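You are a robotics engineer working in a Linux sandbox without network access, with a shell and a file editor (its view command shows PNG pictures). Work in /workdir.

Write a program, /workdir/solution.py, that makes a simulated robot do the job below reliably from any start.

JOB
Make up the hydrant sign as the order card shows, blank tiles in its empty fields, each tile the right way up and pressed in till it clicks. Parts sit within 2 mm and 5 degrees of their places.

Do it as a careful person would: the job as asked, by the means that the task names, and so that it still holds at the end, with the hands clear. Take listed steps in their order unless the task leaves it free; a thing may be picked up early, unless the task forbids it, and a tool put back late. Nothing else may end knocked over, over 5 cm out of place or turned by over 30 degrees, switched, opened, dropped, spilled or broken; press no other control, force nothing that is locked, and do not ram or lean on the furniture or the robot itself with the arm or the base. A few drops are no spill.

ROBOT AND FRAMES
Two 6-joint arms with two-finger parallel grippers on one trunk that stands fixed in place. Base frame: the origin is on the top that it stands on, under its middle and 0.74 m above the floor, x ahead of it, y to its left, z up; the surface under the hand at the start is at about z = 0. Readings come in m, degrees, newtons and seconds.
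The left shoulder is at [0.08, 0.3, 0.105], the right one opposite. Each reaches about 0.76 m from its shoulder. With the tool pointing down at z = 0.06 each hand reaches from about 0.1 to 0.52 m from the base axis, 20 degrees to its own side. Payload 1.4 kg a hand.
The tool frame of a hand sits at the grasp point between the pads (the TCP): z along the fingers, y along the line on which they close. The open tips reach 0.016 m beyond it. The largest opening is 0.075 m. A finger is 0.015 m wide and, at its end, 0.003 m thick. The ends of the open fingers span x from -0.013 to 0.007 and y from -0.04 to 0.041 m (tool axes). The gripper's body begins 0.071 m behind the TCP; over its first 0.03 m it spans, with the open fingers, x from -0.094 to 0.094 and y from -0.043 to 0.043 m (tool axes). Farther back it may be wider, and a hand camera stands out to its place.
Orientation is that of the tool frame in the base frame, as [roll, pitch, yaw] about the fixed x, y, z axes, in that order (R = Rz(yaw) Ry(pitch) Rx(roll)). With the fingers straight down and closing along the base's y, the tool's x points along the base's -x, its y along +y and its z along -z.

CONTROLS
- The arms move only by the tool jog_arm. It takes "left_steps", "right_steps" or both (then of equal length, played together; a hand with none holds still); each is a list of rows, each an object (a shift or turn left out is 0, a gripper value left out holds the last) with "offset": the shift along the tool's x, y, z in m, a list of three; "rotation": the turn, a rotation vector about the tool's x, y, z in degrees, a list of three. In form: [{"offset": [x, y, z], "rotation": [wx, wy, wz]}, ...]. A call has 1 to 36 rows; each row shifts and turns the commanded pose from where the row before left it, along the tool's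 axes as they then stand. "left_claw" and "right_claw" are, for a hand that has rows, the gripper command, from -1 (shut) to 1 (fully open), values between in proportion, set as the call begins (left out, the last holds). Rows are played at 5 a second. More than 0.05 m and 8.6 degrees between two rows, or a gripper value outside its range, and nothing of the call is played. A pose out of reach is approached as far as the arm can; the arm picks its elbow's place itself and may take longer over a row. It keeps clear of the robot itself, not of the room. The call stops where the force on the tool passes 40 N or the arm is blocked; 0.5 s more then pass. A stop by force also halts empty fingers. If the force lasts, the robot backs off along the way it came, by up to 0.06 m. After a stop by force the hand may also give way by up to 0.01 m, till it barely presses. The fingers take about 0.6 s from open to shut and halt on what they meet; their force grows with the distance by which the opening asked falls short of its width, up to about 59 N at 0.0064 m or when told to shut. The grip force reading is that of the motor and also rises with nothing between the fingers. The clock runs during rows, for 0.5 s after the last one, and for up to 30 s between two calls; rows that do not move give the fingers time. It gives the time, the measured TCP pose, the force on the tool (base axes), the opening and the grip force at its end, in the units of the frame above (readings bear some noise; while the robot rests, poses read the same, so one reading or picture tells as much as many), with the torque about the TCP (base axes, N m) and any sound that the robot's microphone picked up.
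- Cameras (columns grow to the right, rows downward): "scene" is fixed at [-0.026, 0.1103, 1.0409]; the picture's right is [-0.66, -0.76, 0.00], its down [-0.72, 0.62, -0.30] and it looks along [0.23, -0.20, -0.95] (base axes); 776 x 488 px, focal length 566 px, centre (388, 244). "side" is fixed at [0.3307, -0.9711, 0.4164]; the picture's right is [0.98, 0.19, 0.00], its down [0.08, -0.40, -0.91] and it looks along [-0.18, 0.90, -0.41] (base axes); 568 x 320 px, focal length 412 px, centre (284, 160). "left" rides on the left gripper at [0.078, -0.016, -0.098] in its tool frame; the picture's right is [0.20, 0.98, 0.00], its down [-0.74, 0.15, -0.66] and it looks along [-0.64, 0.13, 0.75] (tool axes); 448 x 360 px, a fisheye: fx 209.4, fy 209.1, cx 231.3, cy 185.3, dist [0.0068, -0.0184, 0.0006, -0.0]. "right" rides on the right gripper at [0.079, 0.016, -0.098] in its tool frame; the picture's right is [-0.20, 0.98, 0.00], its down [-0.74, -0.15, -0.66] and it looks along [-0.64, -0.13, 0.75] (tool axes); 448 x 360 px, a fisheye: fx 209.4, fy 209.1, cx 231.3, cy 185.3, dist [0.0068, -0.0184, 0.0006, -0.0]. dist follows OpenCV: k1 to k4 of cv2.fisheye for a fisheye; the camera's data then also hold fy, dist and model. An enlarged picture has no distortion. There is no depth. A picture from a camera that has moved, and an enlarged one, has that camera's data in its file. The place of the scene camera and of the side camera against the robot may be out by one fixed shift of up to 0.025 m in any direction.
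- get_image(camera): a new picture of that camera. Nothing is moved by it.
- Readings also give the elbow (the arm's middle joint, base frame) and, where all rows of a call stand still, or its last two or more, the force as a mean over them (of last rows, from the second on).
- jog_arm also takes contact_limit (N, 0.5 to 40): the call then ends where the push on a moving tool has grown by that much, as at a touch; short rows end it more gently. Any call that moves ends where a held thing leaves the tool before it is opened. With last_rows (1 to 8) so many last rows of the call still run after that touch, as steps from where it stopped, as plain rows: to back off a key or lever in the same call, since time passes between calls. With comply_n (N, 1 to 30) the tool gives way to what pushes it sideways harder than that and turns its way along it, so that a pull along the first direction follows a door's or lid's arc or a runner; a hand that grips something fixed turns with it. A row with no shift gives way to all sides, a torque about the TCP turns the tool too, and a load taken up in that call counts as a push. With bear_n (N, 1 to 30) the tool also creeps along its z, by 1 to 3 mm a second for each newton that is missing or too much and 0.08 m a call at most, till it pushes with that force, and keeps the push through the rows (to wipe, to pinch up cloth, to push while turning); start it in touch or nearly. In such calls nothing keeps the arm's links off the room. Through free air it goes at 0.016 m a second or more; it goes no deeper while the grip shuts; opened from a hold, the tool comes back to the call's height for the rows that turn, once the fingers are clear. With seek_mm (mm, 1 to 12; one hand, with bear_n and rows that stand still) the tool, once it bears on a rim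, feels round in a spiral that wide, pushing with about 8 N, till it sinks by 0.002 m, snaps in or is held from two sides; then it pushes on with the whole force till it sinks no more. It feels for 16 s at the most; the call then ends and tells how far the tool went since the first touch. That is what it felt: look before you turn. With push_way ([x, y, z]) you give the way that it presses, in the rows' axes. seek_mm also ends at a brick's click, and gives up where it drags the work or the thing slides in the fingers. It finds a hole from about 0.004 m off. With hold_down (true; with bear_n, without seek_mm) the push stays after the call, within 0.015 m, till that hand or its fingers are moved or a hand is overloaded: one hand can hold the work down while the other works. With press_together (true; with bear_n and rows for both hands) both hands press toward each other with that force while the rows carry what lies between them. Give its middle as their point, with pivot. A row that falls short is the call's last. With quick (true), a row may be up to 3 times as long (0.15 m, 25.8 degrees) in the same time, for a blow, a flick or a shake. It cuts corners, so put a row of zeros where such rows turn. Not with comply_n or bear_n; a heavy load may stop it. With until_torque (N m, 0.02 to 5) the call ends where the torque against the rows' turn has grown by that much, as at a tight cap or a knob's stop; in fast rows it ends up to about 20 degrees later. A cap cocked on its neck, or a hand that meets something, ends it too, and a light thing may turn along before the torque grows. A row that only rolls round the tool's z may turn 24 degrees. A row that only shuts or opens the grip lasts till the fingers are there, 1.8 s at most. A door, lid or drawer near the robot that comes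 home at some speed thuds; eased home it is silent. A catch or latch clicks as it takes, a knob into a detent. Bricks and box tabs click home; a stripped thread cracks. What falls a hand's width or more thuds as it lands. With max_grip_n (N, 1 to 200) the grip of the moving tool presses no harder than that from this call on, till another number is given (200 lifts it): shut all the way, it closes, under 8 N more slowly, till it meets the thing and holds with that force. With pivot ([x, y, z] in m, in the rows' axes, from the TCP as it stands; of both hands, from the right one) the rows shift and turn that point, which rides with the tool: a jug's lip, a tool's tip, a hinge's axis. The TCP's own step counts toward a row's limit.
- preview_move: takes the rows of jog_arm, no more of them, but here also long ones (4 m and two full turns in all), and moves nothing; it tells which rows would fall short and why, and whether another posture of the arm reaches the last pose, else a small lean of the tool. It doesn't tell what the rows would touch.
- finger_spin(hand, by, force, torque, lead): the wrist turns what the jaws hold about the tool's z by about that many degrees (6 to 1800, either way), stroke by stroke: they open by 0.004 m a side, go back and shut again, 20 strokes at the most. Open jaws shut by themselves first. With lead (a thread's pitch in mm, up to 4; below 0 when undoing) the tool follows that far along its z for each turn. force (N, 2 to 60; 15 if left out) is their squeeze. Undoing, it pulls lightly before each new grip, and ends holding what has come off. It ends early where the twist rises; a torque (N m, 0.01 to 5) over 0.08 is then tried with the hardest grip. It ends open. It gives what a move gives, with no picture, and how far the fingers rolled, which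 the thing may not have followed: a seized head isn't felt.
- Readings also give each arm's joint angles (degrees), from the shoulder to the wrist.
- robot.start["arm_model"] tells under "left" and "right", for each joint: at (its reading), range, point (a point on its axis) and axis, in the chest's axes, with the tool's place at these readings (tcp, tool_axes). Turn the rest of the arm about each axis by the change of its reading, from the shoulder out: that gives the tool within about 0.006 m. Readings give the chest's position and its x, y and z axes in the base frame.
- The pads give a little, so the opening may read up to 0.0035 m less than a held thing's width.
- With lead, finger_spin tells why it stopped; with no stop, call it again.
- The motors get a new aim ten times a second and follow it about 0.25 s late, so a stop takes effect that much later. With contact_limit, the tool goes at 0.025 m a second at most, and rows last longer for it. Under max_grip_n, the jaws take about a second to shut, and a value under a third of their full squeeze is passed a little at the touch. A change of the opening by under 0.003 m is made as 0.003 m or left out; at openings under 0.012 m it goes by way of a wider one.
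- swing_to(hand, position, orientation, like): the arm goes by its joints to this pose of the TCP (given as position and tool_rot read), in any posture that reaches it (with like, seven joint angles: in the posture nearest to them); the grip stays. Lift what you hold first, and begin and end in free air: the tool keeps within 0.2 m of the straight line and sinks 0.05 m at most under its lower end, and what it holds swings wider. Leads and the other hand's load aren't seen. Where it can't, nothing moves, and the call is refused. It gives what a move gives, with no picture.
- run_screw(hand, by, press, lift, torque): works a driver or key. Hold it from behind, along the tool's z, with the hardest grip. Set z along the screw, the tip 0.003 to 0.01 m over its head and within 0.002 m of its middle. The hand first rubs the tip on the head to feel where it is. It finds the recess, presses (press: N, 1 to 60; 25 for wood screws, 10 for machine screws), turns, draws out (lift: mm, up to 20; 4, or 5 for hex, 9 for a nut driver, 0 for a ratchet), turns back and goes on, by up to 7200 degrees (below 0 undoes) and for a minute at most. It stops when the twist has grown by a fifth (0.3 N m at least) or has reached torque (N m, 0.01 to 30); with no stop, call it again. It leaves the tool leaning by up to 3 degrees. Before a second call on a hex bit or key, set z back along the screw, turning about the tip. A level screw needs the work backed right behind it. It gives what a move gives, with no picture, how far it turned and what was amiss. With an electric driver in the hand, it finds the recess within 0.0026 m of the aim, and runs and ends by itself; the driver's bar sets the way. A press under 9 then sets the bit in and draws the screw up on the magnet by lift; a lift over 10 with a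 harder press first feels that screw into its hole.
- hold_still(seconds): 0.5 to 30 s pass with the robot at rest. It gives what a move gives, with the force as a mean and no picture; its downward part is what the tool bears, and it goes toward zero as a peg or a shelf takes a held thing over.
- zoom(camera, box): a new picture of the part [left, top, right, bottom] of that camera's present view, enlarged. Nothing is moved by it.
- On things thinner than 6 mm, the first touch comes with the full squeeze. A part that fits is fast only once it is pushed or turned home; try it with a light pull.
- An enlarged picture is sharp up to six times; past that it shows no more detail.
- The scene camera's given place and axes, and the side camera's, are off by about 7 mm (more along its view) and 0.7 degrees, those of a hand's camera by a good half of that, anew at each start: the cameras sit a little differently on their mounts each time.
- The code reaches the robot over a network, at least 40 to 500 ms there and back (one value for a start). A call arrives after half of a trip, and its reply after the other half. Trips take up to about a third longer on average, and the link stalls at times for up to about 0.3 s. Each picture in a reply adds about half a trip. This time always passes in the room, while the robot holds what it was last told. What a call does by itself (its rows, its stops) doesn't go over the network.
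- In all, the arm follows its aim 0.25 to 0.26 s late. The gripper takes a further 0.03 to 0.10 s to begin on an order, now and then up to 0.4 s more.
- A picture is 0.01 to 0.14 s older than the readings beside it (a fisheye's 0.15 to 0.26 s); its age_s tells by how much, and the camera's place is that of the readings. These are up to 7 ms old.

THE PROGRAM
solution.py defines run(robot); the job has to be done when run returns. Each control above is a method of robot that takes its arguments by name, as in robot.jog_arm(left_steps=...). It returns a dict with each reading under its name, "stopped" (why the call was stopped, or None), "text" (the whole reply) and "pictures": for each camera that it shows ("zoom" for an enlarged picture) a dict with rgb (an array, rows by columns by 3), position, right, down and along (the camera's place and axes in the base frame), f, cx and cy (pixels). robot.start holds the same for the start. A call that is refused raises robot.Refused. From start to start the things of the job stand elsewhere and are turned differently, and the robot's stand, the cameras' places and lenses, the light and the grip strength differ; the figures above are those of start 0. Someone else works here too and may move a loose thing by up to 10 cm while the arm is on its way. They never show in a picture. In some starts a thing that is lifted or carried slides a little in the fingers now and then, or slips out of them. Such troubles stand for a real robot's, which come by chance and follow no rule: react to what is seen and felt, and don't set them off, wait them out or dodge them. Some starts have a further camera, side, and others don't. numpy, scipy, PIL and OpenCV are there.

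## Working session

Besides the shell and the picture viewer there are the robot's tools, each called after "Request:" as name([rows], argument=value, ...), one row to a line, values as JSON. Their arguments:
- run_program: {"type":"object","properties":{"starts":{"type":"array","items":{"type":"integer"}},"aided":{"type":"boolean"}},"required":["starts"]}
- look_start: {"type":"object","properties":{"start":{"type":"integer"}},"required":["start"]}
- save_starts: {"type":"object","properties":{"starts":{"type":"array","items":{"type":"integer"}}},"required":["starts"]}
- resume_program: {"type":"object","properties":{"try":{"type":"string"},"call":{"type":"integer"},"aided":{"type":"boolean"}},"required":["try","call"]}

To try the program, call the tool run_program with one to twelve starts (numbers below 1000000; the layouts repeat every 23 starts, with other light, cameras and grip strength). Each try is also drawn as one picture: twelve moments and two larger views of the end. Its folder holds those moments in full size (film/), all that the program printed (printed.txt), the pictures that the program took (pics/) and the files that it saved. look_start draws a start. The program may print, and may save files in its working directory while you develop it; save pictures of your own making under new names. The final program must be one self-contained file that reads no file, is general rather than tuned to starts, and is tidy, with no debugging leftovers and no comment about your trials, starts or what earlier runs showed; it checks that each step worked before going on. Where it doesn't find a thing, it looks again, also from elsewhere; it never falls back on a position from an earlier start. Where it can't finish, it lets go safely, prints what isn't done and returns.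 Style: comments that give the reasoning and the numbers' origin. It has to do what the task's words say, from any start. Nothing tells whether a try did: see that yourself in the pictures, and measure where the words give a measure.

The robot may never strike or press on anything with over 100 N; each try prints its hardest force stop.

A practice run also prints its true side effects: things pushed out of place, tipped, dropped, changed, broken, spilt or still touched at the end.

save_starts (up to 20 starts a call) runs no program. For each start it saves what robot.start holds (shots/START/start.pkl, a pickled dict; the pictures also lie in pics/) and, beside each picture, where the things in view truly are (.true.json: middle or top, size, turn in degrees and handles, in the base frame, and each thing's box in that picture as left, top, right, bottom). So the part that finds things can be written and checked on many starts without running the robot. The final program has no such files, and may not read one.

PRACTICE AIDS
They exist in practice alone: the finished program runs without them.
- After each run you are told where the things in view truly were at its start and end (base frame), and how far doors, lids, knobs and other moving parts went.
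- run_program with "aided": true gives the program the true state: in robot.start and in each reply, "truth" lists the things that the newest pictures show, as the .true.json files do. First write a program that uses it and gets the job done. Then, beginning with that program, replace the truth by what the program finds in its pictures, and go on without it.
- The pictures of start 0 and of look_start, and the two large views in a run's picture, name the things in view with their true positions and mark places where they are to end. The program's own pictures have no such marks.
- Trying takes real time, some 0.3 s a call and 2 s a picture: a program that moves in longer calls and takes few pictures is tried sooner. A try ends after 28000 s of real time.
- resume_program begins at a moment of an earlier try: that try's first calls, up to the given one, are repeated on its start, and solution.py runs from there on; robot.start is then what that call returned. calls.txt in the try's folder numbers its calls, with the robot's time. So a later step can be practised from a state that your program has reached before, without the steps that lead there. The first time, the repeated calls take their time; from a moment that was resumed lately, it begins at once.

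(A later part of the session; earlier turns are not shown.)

View /workdir/view/a.png

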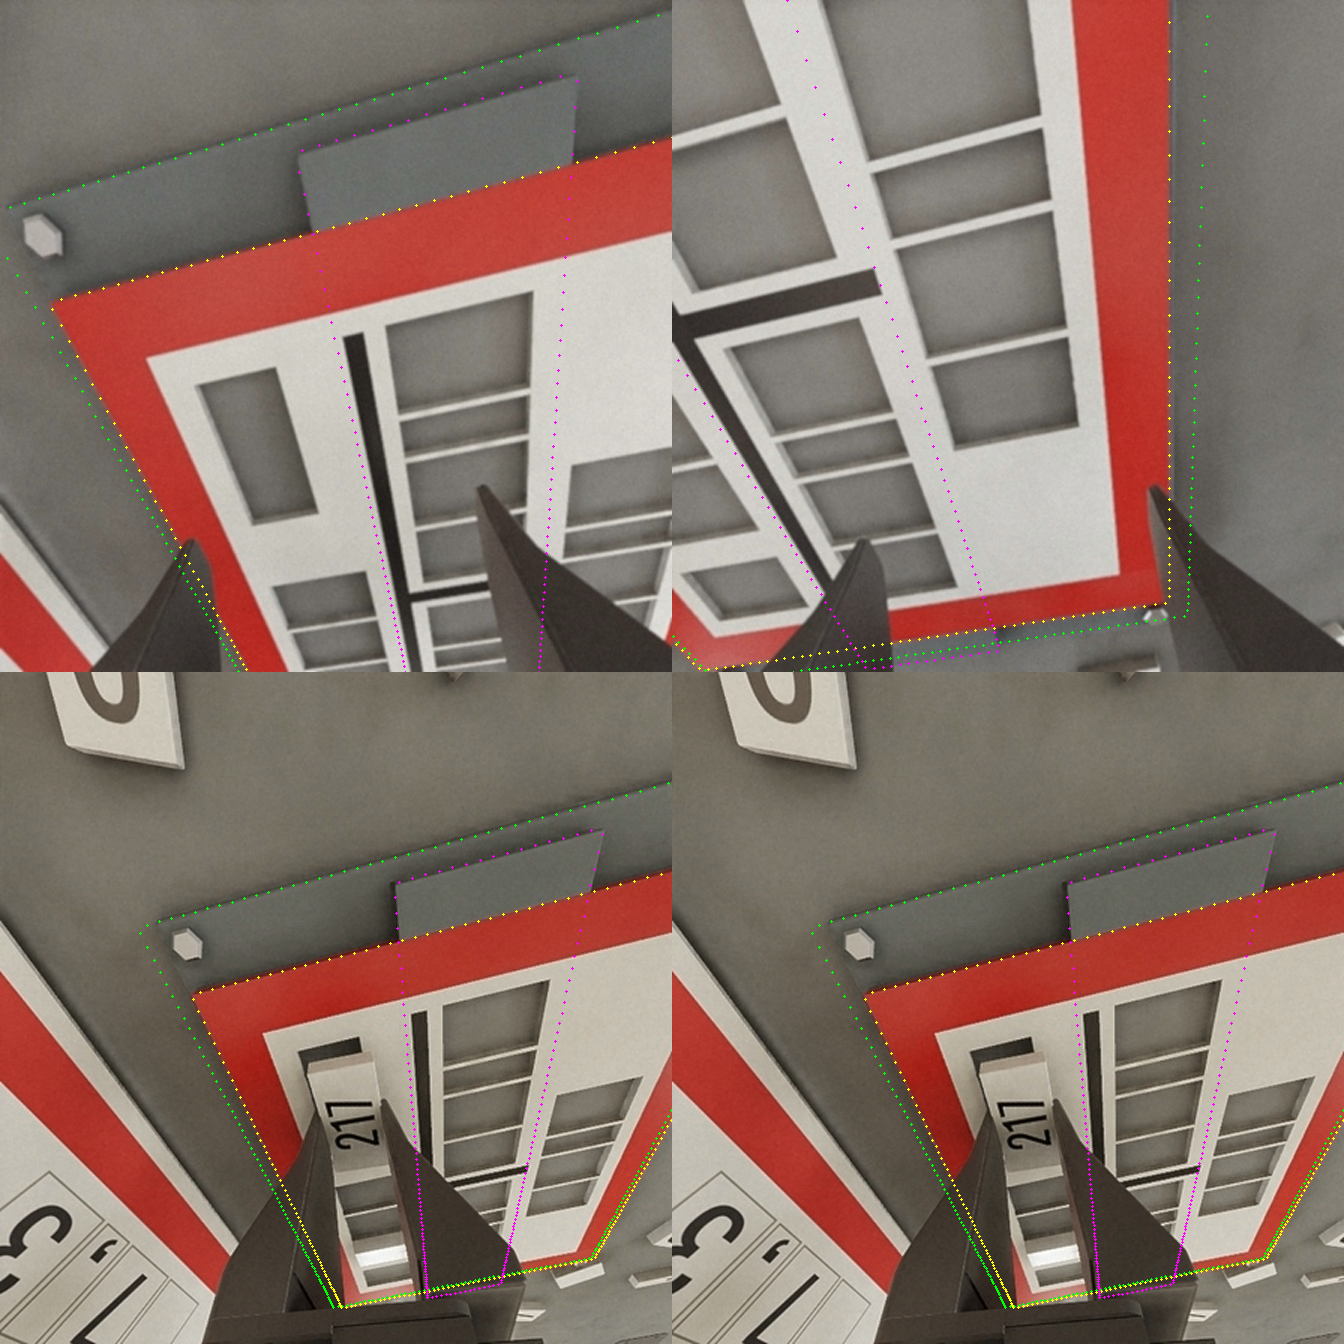

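```bash
cd /workdir && wc -l src/* && cat src/00_head.py src/10_geom.py src/20_vision.py
```

```text
   38 src/00_head.py
   65 src/10_geom.py
  319 src/20_vision.py
  249 src/30_arm.py
  353 src/40_job.py
  173 src/50_handle.py
  161 src/60_plan.py
 1358 total
"""Make up a hydrant sign from loose tiles as its order card shows."""
from itertools import islice, product

import cv2
import numpy as np
from scipy.ndimage import binary_fill_holes, gaussian_filter1d
from scipy.optimize import least_squares, linear_sum_assignment
from scipy.spatial.transform import Rotation

# ---------------------------------------------------------------------------
# The parts. Sizes are measured in enlarged pictures of them.
# ---------------------------------------------------------------------------
SIGN = (250.0, 200.0)
WHITE = (214.0, 164.0)
SIGN_HEIGHT = 16.3
THICK = 9.0
ROUNDING = 0.25
PLAY = 0.5
PROUD = 5.0
WIDE, NARROW, NUMBER = (25.0, 38.0), (12.0, 38.0), (50.0, 24.0)
FIELDS = [(x, 56.0, WIDE) for x in (-86.4, -49.4, -22.0, 5.4)] + [(72.0, 60.0, NUMBER)] + [
    (x + dx, y, size) for x, y in ((-53.8, -3.0), (53.8, -3.0), (0.0, -55.0))
    for dx, size in ((-34.6, WIDE), (-7.2, WIDE), (13.7, NARROW), (34.6, WIDE))]
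TABLE = -SIGN_HEIGHT
CARD_SCALE = 1.224
CARD_BOARD = (-210.0, 210.0, -131.0, 171.0)
HOLDER = (292.0, 208.0)

# ---------------------------------------------------------------------------
# The hand
# ---------------------------------------------------------------------------
TIPS = 16.0
OPENING = 75.0
TIP_CORNERS = np.array([(7.0, side * 38.7, TIPS - 1.8) for side in (-1, 1)])
STIFFNESS = np.array([80.0, 80.0, 80.0, 10.0, 10.0, 10.0])
STICTION = np.array([0.5, 0.9, 0.8, 0.6, 0.3, 0.5])
TRAVEL = 28.0
GRIP = 3.9


# ---------------------------------------------------------------------------
# Poses are 4 x 4 matrices, lengths in mm.
# ---------------------------------------------------------------------------
def pose(turn=np.eye(3), place=(0, 0, 0)):
    T = np.eye(4)
    T[:3, :3], T[:3, 3] = turn, place
    return T


def shift(x=0.0, y=0.0, z=0.0):
    return pose(place=(x, y, z))


def turn_by(vector):
    """The rotation matrix of a rotation vector in degrees."""
    return cv2.Rodrigues(np.radians(np.asarray(vector, float)))[0]


def turn_of(T):
    """The rotation vector of a pose in degrees."""
    return Rotation.from_matrix(T[:3, :3]).as_rotvec(degrees=True)


def level(x, y, z, yaw=0.0):
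    return pose(turn_by((0, 0, yaw)), (x, y, z))


def yaw_of(T):
    return np.degrees(np.arctan2(T[1, 0], T[0, 0]))


def tilt_of(T):
    return np.degrees(np.arccos(np.clip(T[2, 2], -1, 1)))


def twist(six):
    return pose(turn_by(six[3:]), six[:3])


def untwist(T):
    return np.r_[T[:3, 3], turn_of(T)]


def inverse(T):
    return pose(T[:3, :3].T, -T[:3, :3].T @ T[:3, 3])


def carry(T, points):
    return np.asarray(points, float) @ T[:3, :3].T + T[:3, 3]


def norm(vector):
    return float(np.linalg.norm(vector))


def box_corners(size, top=0.0, bottom=-THICK):
    """The corners of a tile; its frame lies in the middle of its printed face."""
    return np.array([(x * size[0] / 2, y * size[1] / 2, z) for z in (top, bottom)
                     for x, y in ((-1, 1), (1, 1), (1, -1), (-1, -1))])


HALF_TURN = level(0, 0, 0, 180)
POINT_DOWN = np.diag([1.0, -1.0, -1.0, 1.0])


# ---------------------------------------------------------------------------
# Pictures. A "view" is a thing's pose in the camera's frame.
# ---------------------------------------------------------------------------
class Picture:
    def __init__(self, data):
        self.rgb = np.asarray(data["rgb"])
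        self.height, self.width = self.rgb.shape[:2]
        axes = np.array([data["right"], data["down"], data["along"]], float).T
        self.camera = pose(Rotation.from_matrix(axes).as_matrix(), 1000 * np.asarray(data["position"]))
        self.focal = np.array([data["f"], data.get("fy", data["f"])])
        self.centre = np.array([data["cx"], data["cy"]]) - 0.5  # array indices count pixel middles
        self.fisheye = data["dist"] if data.get("model") == "fisheye" else None
        self.grey = self.rgb[..., 1].astype(np.float32)  # in green, the red border is dark

    def pixels(self, view, points):
        seen = carry(view, points)
        if self.fisheye is None:
            return seen[..., :2] / np.maximum(seen[..., 2:], 1.0) * self.focal + self.centre
        aside = np.maximum(np.hypot(seen[..., 0], seen[..., 1]), 1e-9)
        angle = np.arctan2(aside, seen[..., 2])
        bent = angle * np.polyval(np.r_[self.fisheye[::-1], 1], angle ** 2)
        return seen[..., :2] * (bent / aside)[..., None] * self.focal + self.centre

    def holds(self, pixels, margin=0):
        return ((pixels >= margin) & (pixels <= np.array([self.width, self.height]) - 1 - margin)).all(-1)

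    def box_round(self, view, points):
        """The zoom box that takes in these points."""
        pixels = self.pixels(view, points)
        corners = np.clip(np.r_[pixels.min(0), pixels.max(0)], 0, [self.width, self.height] * 2)
        return corners.astype(int).tolist()

    def on_plane(self, view, pixels):
        """Where the rays of an undistorted picture meet the plane z = 0 of a view."""
        rays = np.c_[(np.reshape(pixels, (-1, 2)) - self.centre) / self.focal, np.ones(len(pixels))] @ view[:3, :3]
        eye = inverse(view)[:3, 3]
        return eye - rays * eye[2] / np.minimum(rays[:, 2:], -1e-3)

    def flatten(self, view, size, scale, image=None):
        """The plane z = 0 of a view as seen from straight above, and the part that is in the picture."""
        x, y = ((np.arange(round(side * scale)) + 0.5) / scale - side / 2 for side in size)
        x, y = np.meshgrid(x, -y)
        pixels = self.pixels(view, np.dstack([x, y, 0 * x])).astype(np.float32)
        flat = cv2.remap(self.grey if image is None else image, pixels[..., 0], pixels[..., 1],
                         cv2.INTER_LINEAR, borderMode=cv2.BORDER_REPLICATE)
        return flat, self.holds(pixels)

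    def redness(self):
        red, green, blue = np.moveaxis(self.rgb.astype(np.float32), -1, 0)
        return (red - np.maximum(green, blue)) / (red + 20)

    def cover(self, bodies, grow=3):
        """A mask of what convex bodies, each (view, corners), hide."""
        mask = np.zeros(self.grey.shape, np.uint8)
        for view, corners in bodies:
            if carry(view, corners)[:, 2].min() > 5:
                cv2.fillConvexPoly(mask, cv2.convexHull(self.pixels(view, corners).round().astype(np.int32)), 1)
        return cv2.dilate(mask, np.ones((2 * grow + 1,) * 2, np.uint8))


def edge(start, end, bright, signed=1, step=2.0, gap=1.5):
    """Samples of a straight edge: place, direction, the way to its brighter side, whether that is known."""
    start, end = np.asarray(start, float), np.asarray(end, float)
    length = norm(end - start)
    along = (end - start) / length
    places = start + np.outer(np.linspace(gap, length - gap, max(2, int(length / step))), along)
    return np.c_[places, np.tile(np.r_[along, bright, signed], (len(places), 1))]


def outline(x, y, size, bright=1):
    """The edges of a flat rectangle that is brighter outside (1) or inside (-1)."""
    corners = box_corners(size)[:4] + (x, y, 0)
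    outward = np.array([(0, 1, 0), (1, 0, 0), (0, -1, 0), (-1, 0, 0)])
    return np.vstack([edge(corners[i], corners[(i + 1) % 4], bright * outward[i]) for i in range(4)])


def measure_edges(picture, view, edges, reach, hidden):
    """Look for each edge sample up to `reach` pixels to its sides: pixel, normal, steepness, in view."""
    places = edges[:, :3]
    pixels = picture.pixels(view, places)
    along = picture.pixels(view, places + 0.1 * edges[:, 3:6]) - pixels
    along /= np.linalg.norm(along, axis=1, keepdims=True) + 1e-12
    normal = along[:, ::-1] * (-1, 1)
    normal *= np.sign(((picture.pixels(view, places + 0.1 * edges[:, 6:9]) - pixels) * normal).sum(1))[:, None]
    offsets = np.arange(-reach - 2, reach + 2.1, 0.5)
    line = pixels[:, None] + offsets[:, None] * normal[:, None]
    profile = np.mean([cv2.remap(picture.grey, (line + k * along[:, None]).astype(np.float32), None,
                                 cv2.INTER_LINEAR, borderMode=cv2.BORDER_REPLICATE) for k in range(-2, 3)], axis=0)
    slope = 2 * gaussian_filter1d(profile, 1.6, axis=1, order=1, mode="nearest")
    slope = np.where(edges[:, 9:] > 0, slope, np.abs(slope))
    peaks = (slope[:, 4:-4] >= slope[:, 3:-5]) & (slope[:, 4:-4] >= slope[:, 5:-3])
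    nearness = 1 - 0.5 * (offsets[4:-4] / reach) ** 2
    best = (slope[:, 4:-4] * peaks * nearness).argmax(1)
    rows = np.arange(len(best))
    before, peak, after = (slope[rows, best + k] for k in (3, 4, 5))
    between = np.clip(0.25 * (before - after) / np.minimum(before - 2 * peak + after, -1e-6), -0.5, 0.5)
    visible = picture.holds(pixels, 3)
    if hidden is not None:
        column, row = pixels[visible].round().astype(int).T
        visible[visible] = hidden[row, column] == 0
    found = pixels + normal * (offsets[best + 4] + between)[:, None]
    return found, normal, peak * peaks[rows, best] * visible, visible


def fit_edges(picture, view, edges_from, reaches, doubt, hidden=None, faintest=4.0):
    """Move a view till the thing's edges lie on those of the picture.

    `edges_from` gives the edges that show from an eye's place, `doubt` how far the first guess may be
    out along and about the thing's axes. Returns the view and the share of the edges that agree.
    """
    guess, stiffness = view, 1 / np.square(doubt)
    for reach in reaches:
        edges = edges_from(inverse(view)[:3, 3])
        found, normal, steepness, visible = measure_edges(picture, view, edges, reach, hidden)
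        use = steepness > faintest
        if use.sum() < 12:
            return view, 0.0

        def misses(trial):
            return ((picture.pixels(trial, edges[use, :3]) - found[use]) * normal[use]).sum(1)

        for spread in np.array([3, 2, 1, 1]) * max(0.4, reach / 5):  # far misses count less and less
            miss = misses(view)
            slopes = np.array([misses(view @ twist(0.01 * unit)) - miss for unit in np.eye(6)]).T / 0.01
            weight = 1 / (1 + (miss / spread) ** 2)
            pull = slopes.T @ (weight * miss) + stiffness * untwist(inverse(guess) @ view)
            view = view @ twist(-np.linalg.solve(slopes.T * weight @ slopes + np.diag(stiffness), pull))
    return view, (np.abs(misses(view)) < 0.8).sum() / visible.sum()


# ---------------------------------------------------------------------------
# The sign
# ---------------------------------------------------------------------------
BAR, STEM = (0, 25.0, (201.8, 5.8)), (0, -3.9, (5.8, 52.0))
_T_EDGES = np.vstack([outline(*BAR), outline(*STEM)])
PRINT_EDGES = np.vstack([outline(0, 0, WHITE, -1),
                         _T_EDGES[(np.abs(_T_EDGES[:, 0]) > 5) | (np.abs(_T_EDGES[:, 1] - 22) > 2)]])
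RIMS = [outline(x, y, np.add(size, PLAY)) for x, y, size in FIELDS]


def sign_edges(filled=()):
    """The print's edges, and those rims of the empty recesses whose walls face away from the eye."""
    rims = np.vstack([PRINT_EDGES[:0]] + [rim for field, rim in enumerate(RIMS) if field not in filled])
    return lambda eye: np.vstack([PRINT_EDGES, rims[((eye - rims[:, :3]) * rims[:, 6:9]).sum(1) > 0]])


def draw_sign(scale, margin=0):
    """The empty sign on the table: its brightness and its redness."""
    half = np.array(SIGN) / 2 + margin
    drawing = np.full((round(2 * half[1] * scale), round(2 * half[0] * scale), 2), (0.45, 0), np.float32)
    patches = [((0, 0, SIGN), (0.25, 1)), ((0, 0, WHITE), (1, 0)), (BAR, (0.2, 0)), (STEM, (0.2, 0))]
    for (x, y, size), shade in patches + [(field, (0.55, 0)) for field in FIELDS]:
        (left, top), (right, bottom) = (np.round((half + (x, -y) + k * np.array(size)) * scale).astype(int)
                                        for k in (-0.5, 0.5))
        drawing[top:bottom, left:right] = shade
    return drawing


def framed_fields(picture):
    """The white fields inside whole red frames, as views that put the T's bar above the middle."""
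    red = cv2.morphologyEx((picture.redness() > 0.25).astype(np.uint8), cv2.MORPH_CLOSE, np.ones((3, 3)))
    contours, family = cv2.findContours(red, cv2.RETR_CCOMP, cv2.CHAIN_APPROX_NONE)
    lens = np.c_[np.r_[np.diag(picture.focal), [[0, 0]]], np.r_[picture.centre, 1]]
    views = []
    for index, contour in enumerate(contours):
        if family[0, index, 3] < 0 or cv2.contourArea(contour) < 1500:
            continue
        hull = cv2.convexHull(contour, clockwise=False)
        quad = cv2.approxPolyDP(hull, 0.03 * cv2.arcLength(hull, True), True)[:, 0].astype(float)
        if len(quad) != 4:
            continue
        fits = []
        for first in range(4):
            _, turn, place = cv2.solvePnP(box_corners(WHITE)[:4], np.roll(quad, first, 0), lens, None,
                                          flags=cv2.SOLVEPNP_SQPNP)
            fits.append(fit_edges(picture, pose(cv2.Rodrigues(turn)[0], place.ravel()), lambda eye: PRINT_EDGES,
                                  (5, 3, 2), np.full(6, 100.0)))
        view, agreement = max(fits, key=lambda fit: fit[1])
        if agreement > 0.8:
            views.append(view)
    return views


def search_sign(picture, guesses):
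    """The view of the empty sign, from guesses that may each be 60 mm out along the table."""
    scale, reach = 0.5, 60
    drawing = cv2.GaussianBlur(draw_sign(scale, reach), (0, 0), 0.7)
    image = np.dstack([picture.grey / np.percentile(picture.grey, 90), np.clip(2 * picture.redness(), 0, 1)])
    matches = []
    for view in guesses:
        flat, inside = picture.flatten(view, SIGN, scale, image.astype(np.float32))
        scores = cv2.matchTemplate(drawing, flat, cv2.TM_CCOEFF_NORMED, mask=inside.astype(np.uint8))
        _, score, _, (column, row) = cv2.minMaxLoc(np.nan_to_num(scores, posinf=0, neginf=0))
        matches.append((score, view @ shift(reach - column / scale, row / scale - reach)))
    matches.sort(key=lambda match: -match[0])
    return max((fit_edges(picture, view, sign_edges(), (10, 6, 6, 3, 2), np.full(6, 100.0))
                for _, view in matches[:4]), key=lambda fit: fit[1])


# ---------------------------------------------------------------------------
# The tiles
# ---------------------------------------------------------------------------
ALONG_TABLE = np.array([10, 10, 0.02, 0.02, 0.02, 10])
INK_SCALE = 2  # pixels a mm in the pictures of what is printed on a field or a tile


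def tile_edges(size, on_table=True):
    """A tile's outline from an eye's place, and the creases between its top and the sides that show.

    Only against the dark table is it known which side of the outline is the brighter one.
    """
    corners = box_corners(size)
    outward, up = np.array([(0, 1, 0), (1, 0, 0), (0, -1, 0), (-1, 0, 0)]), np.array([0, 0, 1])

    def edges_from(eye):
        def rounded(start, end, faces, outer=True):
            """An edge where it shows: a little inside the line in which its two faces would meet."""
            out = np.cross(end - start, eye - start) if outer else faces
            out = out * np.sign(out @ faces) / norm(out)
            inset = ROUNDING * (out @ faces - 1) * out
            return edge(start - inset, end - inset, -out, on_table and outer, 1.0)

        facing = [((eye - corners[i]) @ outward[i]) / norm(eye) for i in range(4)]
        edges = []
        for i, j in ((0, 1), (1, 2), (2, 3), (3, 0)):
            if facing[i] < 0:
                edges.append(rounded(corners[i], corners[j], outward[i] + up))
            elif facing[i] > 0.15:  # on a side seen more steeply, its two edges run together
                edges.append(rounded(corners[i], corners[j], outward[i] + up, outer=False))
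                edges.append(rounded(corners[i + 4], corners[j + 4], outward[i] - up))
            if facing[i] * facing[j] < 0 and max(facing[i], facing[j]) > 0.3:
                edges.append(rounded(corners[j], corners[j + 4], outward[i] + outward[j]))
        return np.vstack(edges)
    return edges_from


def fit_tile(picture, view, size, doubt, hidden):
    """Fit a tile that lies on the table: first along the table, then in height and tilt as well."""
    pixel = norm(view[:3, 3]) / picture.focal[0]
    for reaches, freedom in (((3.0, 2.0, 1.0), ALONG_TABLE), ((1.0, 0.6, 0.4), doubt)):
        view, agreement = fit_edges(picture, view, tile_edges(size), np.maximum(np.divide(reaches, pixel), 1.5),
                                    freedom, hidden)
    return view, agreement


def read_ink(picture, view, size):
    """How dark a face is, from 0 (paper) to 1 (black), short of its rim."""
    face, _ = picture.flatten(view, np.subtract(size, 3), INK_SCALE)
    return np.clip((0.8 - face / max(np.percentile(face, 80), 1)) / 0.45, 0, 1)


def ink_distance(wanted, seen):
    """From 0 (the same print) to 1 (nothing shared), whatever small shift lies between the two."""
    wanted, seen = (cv2.GaussianBlur(ink, (0, 0), 0.6 * INK_SCALE) for ink in (wanted, seen))
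    room = 3 * INK_SCALE
    shared = cv2.matchTemplate(np.pad(wanted, room), seen, cv2.TM_CCORR).max()
    total = (wanted ** 2).sum() + (seen ** 2).sum()
    return float((total - 2 * shared) / (total + 2 * INK_SCALE ** 2))  # 2 mm2 of ink are only a speck


def ink_rise(picture, view, size):
    """How far the middle between a print's top and foot lies above the middle of its tile."""
    face, _ = picture.flatten(view, np.subtract(size, 4), 20)
    rows = np.flatnonzero((face < 0.55 * np.percentile(face, 80)).sum(1) > 20)
    return (len(face) - 1 - rows[0] - rows[-1]) / 40 if len(rows) else 0.0


class Tile:
    def __init__(self, place, size, ink, agreement):
        self.place, self.size, self.ink, self.agreement = place, size, ink, agreement
        self.rise = 0.0  # known only from close by

    def turn(self):
        """Take the other end for its top."""
        self.place, self.ink, self.rise = self.place @ HALF_TURN, self.ink[::-1, ::-1].copy(), -self.rise


def find_tiles(picture, world, middle, extent, doubt, hidden=None):
    """The tiles that lie flat within a rectangle of the table; `world` is the view of the sign."""
    scale = 0.5
    ground = level(*middle[:2], TABLE + THICK)
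    flat, inside = picture.flatten(world @ ground, extent, 1)
    if hidden is not None:
        inside &= picture.flatten(world @ ground, extent, 1, hidden)[0] == 0
    if inside.sum() < 3000:
        return []
    # Tiles are about 1.7 times as bright as the table; opening wipes out all that is as small as they.
    table = cv2.morphologyEx(cv2.medianBlur(flat.astype(np.uint8), 15), cv2.MORPH_CLOSE, np.ones((9, 9)))
    table = np.maximum(cv2.morphologyEx(table, cv2.MORPH_OPEN, np.ones((55, 55))), 0.8 * np.median(flat[inside]))
    bright = binary_fill_holes((flat > 1.33 * table) & inside).astype(np.float32)
    bright = cv2.resize(bright, None, fx=scale, fy=scale, interpolation=cv2.INTER_AREA)
    eye = inverse(world @ ground)[:3, 3]
    foot = eye[:2] * THICK / eye[2]  # the foot shows beside the top, on the eye's side
    shapes, scores = [], []
    for size in (WIDE, NARROW, NUMBER):
        for yaw in range(0, 180, 6):
            top = carry(level(0, 0, 0, yaw), box_corners(size)[:4])[:, :2]
            face, whole = (cv2.fillConvexPoly(np.zeros((160, 160), np.uint8), cv2.convexHull(
                (corners * (2, -2) + 79.5).round().astype(np.int32)), 1) for corners in (top, np.r_[top, top + foot]))
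            ring = cv2.dilate(whole, cv2.getStructuringElement(cv2.MORPH_ELLIPSE, (17, 17))) - whole
            kernel = cv2.resize(face / face.sum() - ring / ring.sum(), (40, 40), interpolation=cv2.INTER_AREA)
            shapes.append((size, yaw))
            scores.append(cv2.filter2D(bright, -1, 16 * kernel, borderType=cv2.BORDER_CONSTANT))
    shape, score = np.argmax(scores, axis=0), np.max(scores, axis=0)
    tiles = []
    while score.max() > 0.5:
        row, column = np.unravel_index(score.argmax(), score.shape)
        size, yaw = shapes[shape[row, column]]
        cv2.circle(score, (int(column), int(row)), round(15 * scale), 0, -1)
        guess = ground @ level(column / scale - extent[0] / 2, extent[1] / 2 - row / scale, 0, yaw)
        if not picture.holds(picture.pixels(world @ guess, box_corners(np.add(size, 8)))).all():
            continue  # cut by the picture's border, a wide tile looks like a narrow one
        view, agreement = fit_tile(picture, world @ guess, size, doubt, hidden)
        place = inverse(world) @ view
        if agreement > 0.62 and all(norm(tile.place[:2, 3] - place[:2, 3]) > 12 for tile in tiles):
            tiles.append(Tile(place, size, read_ink(picture, view, size), agreement))
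    return tiles
```

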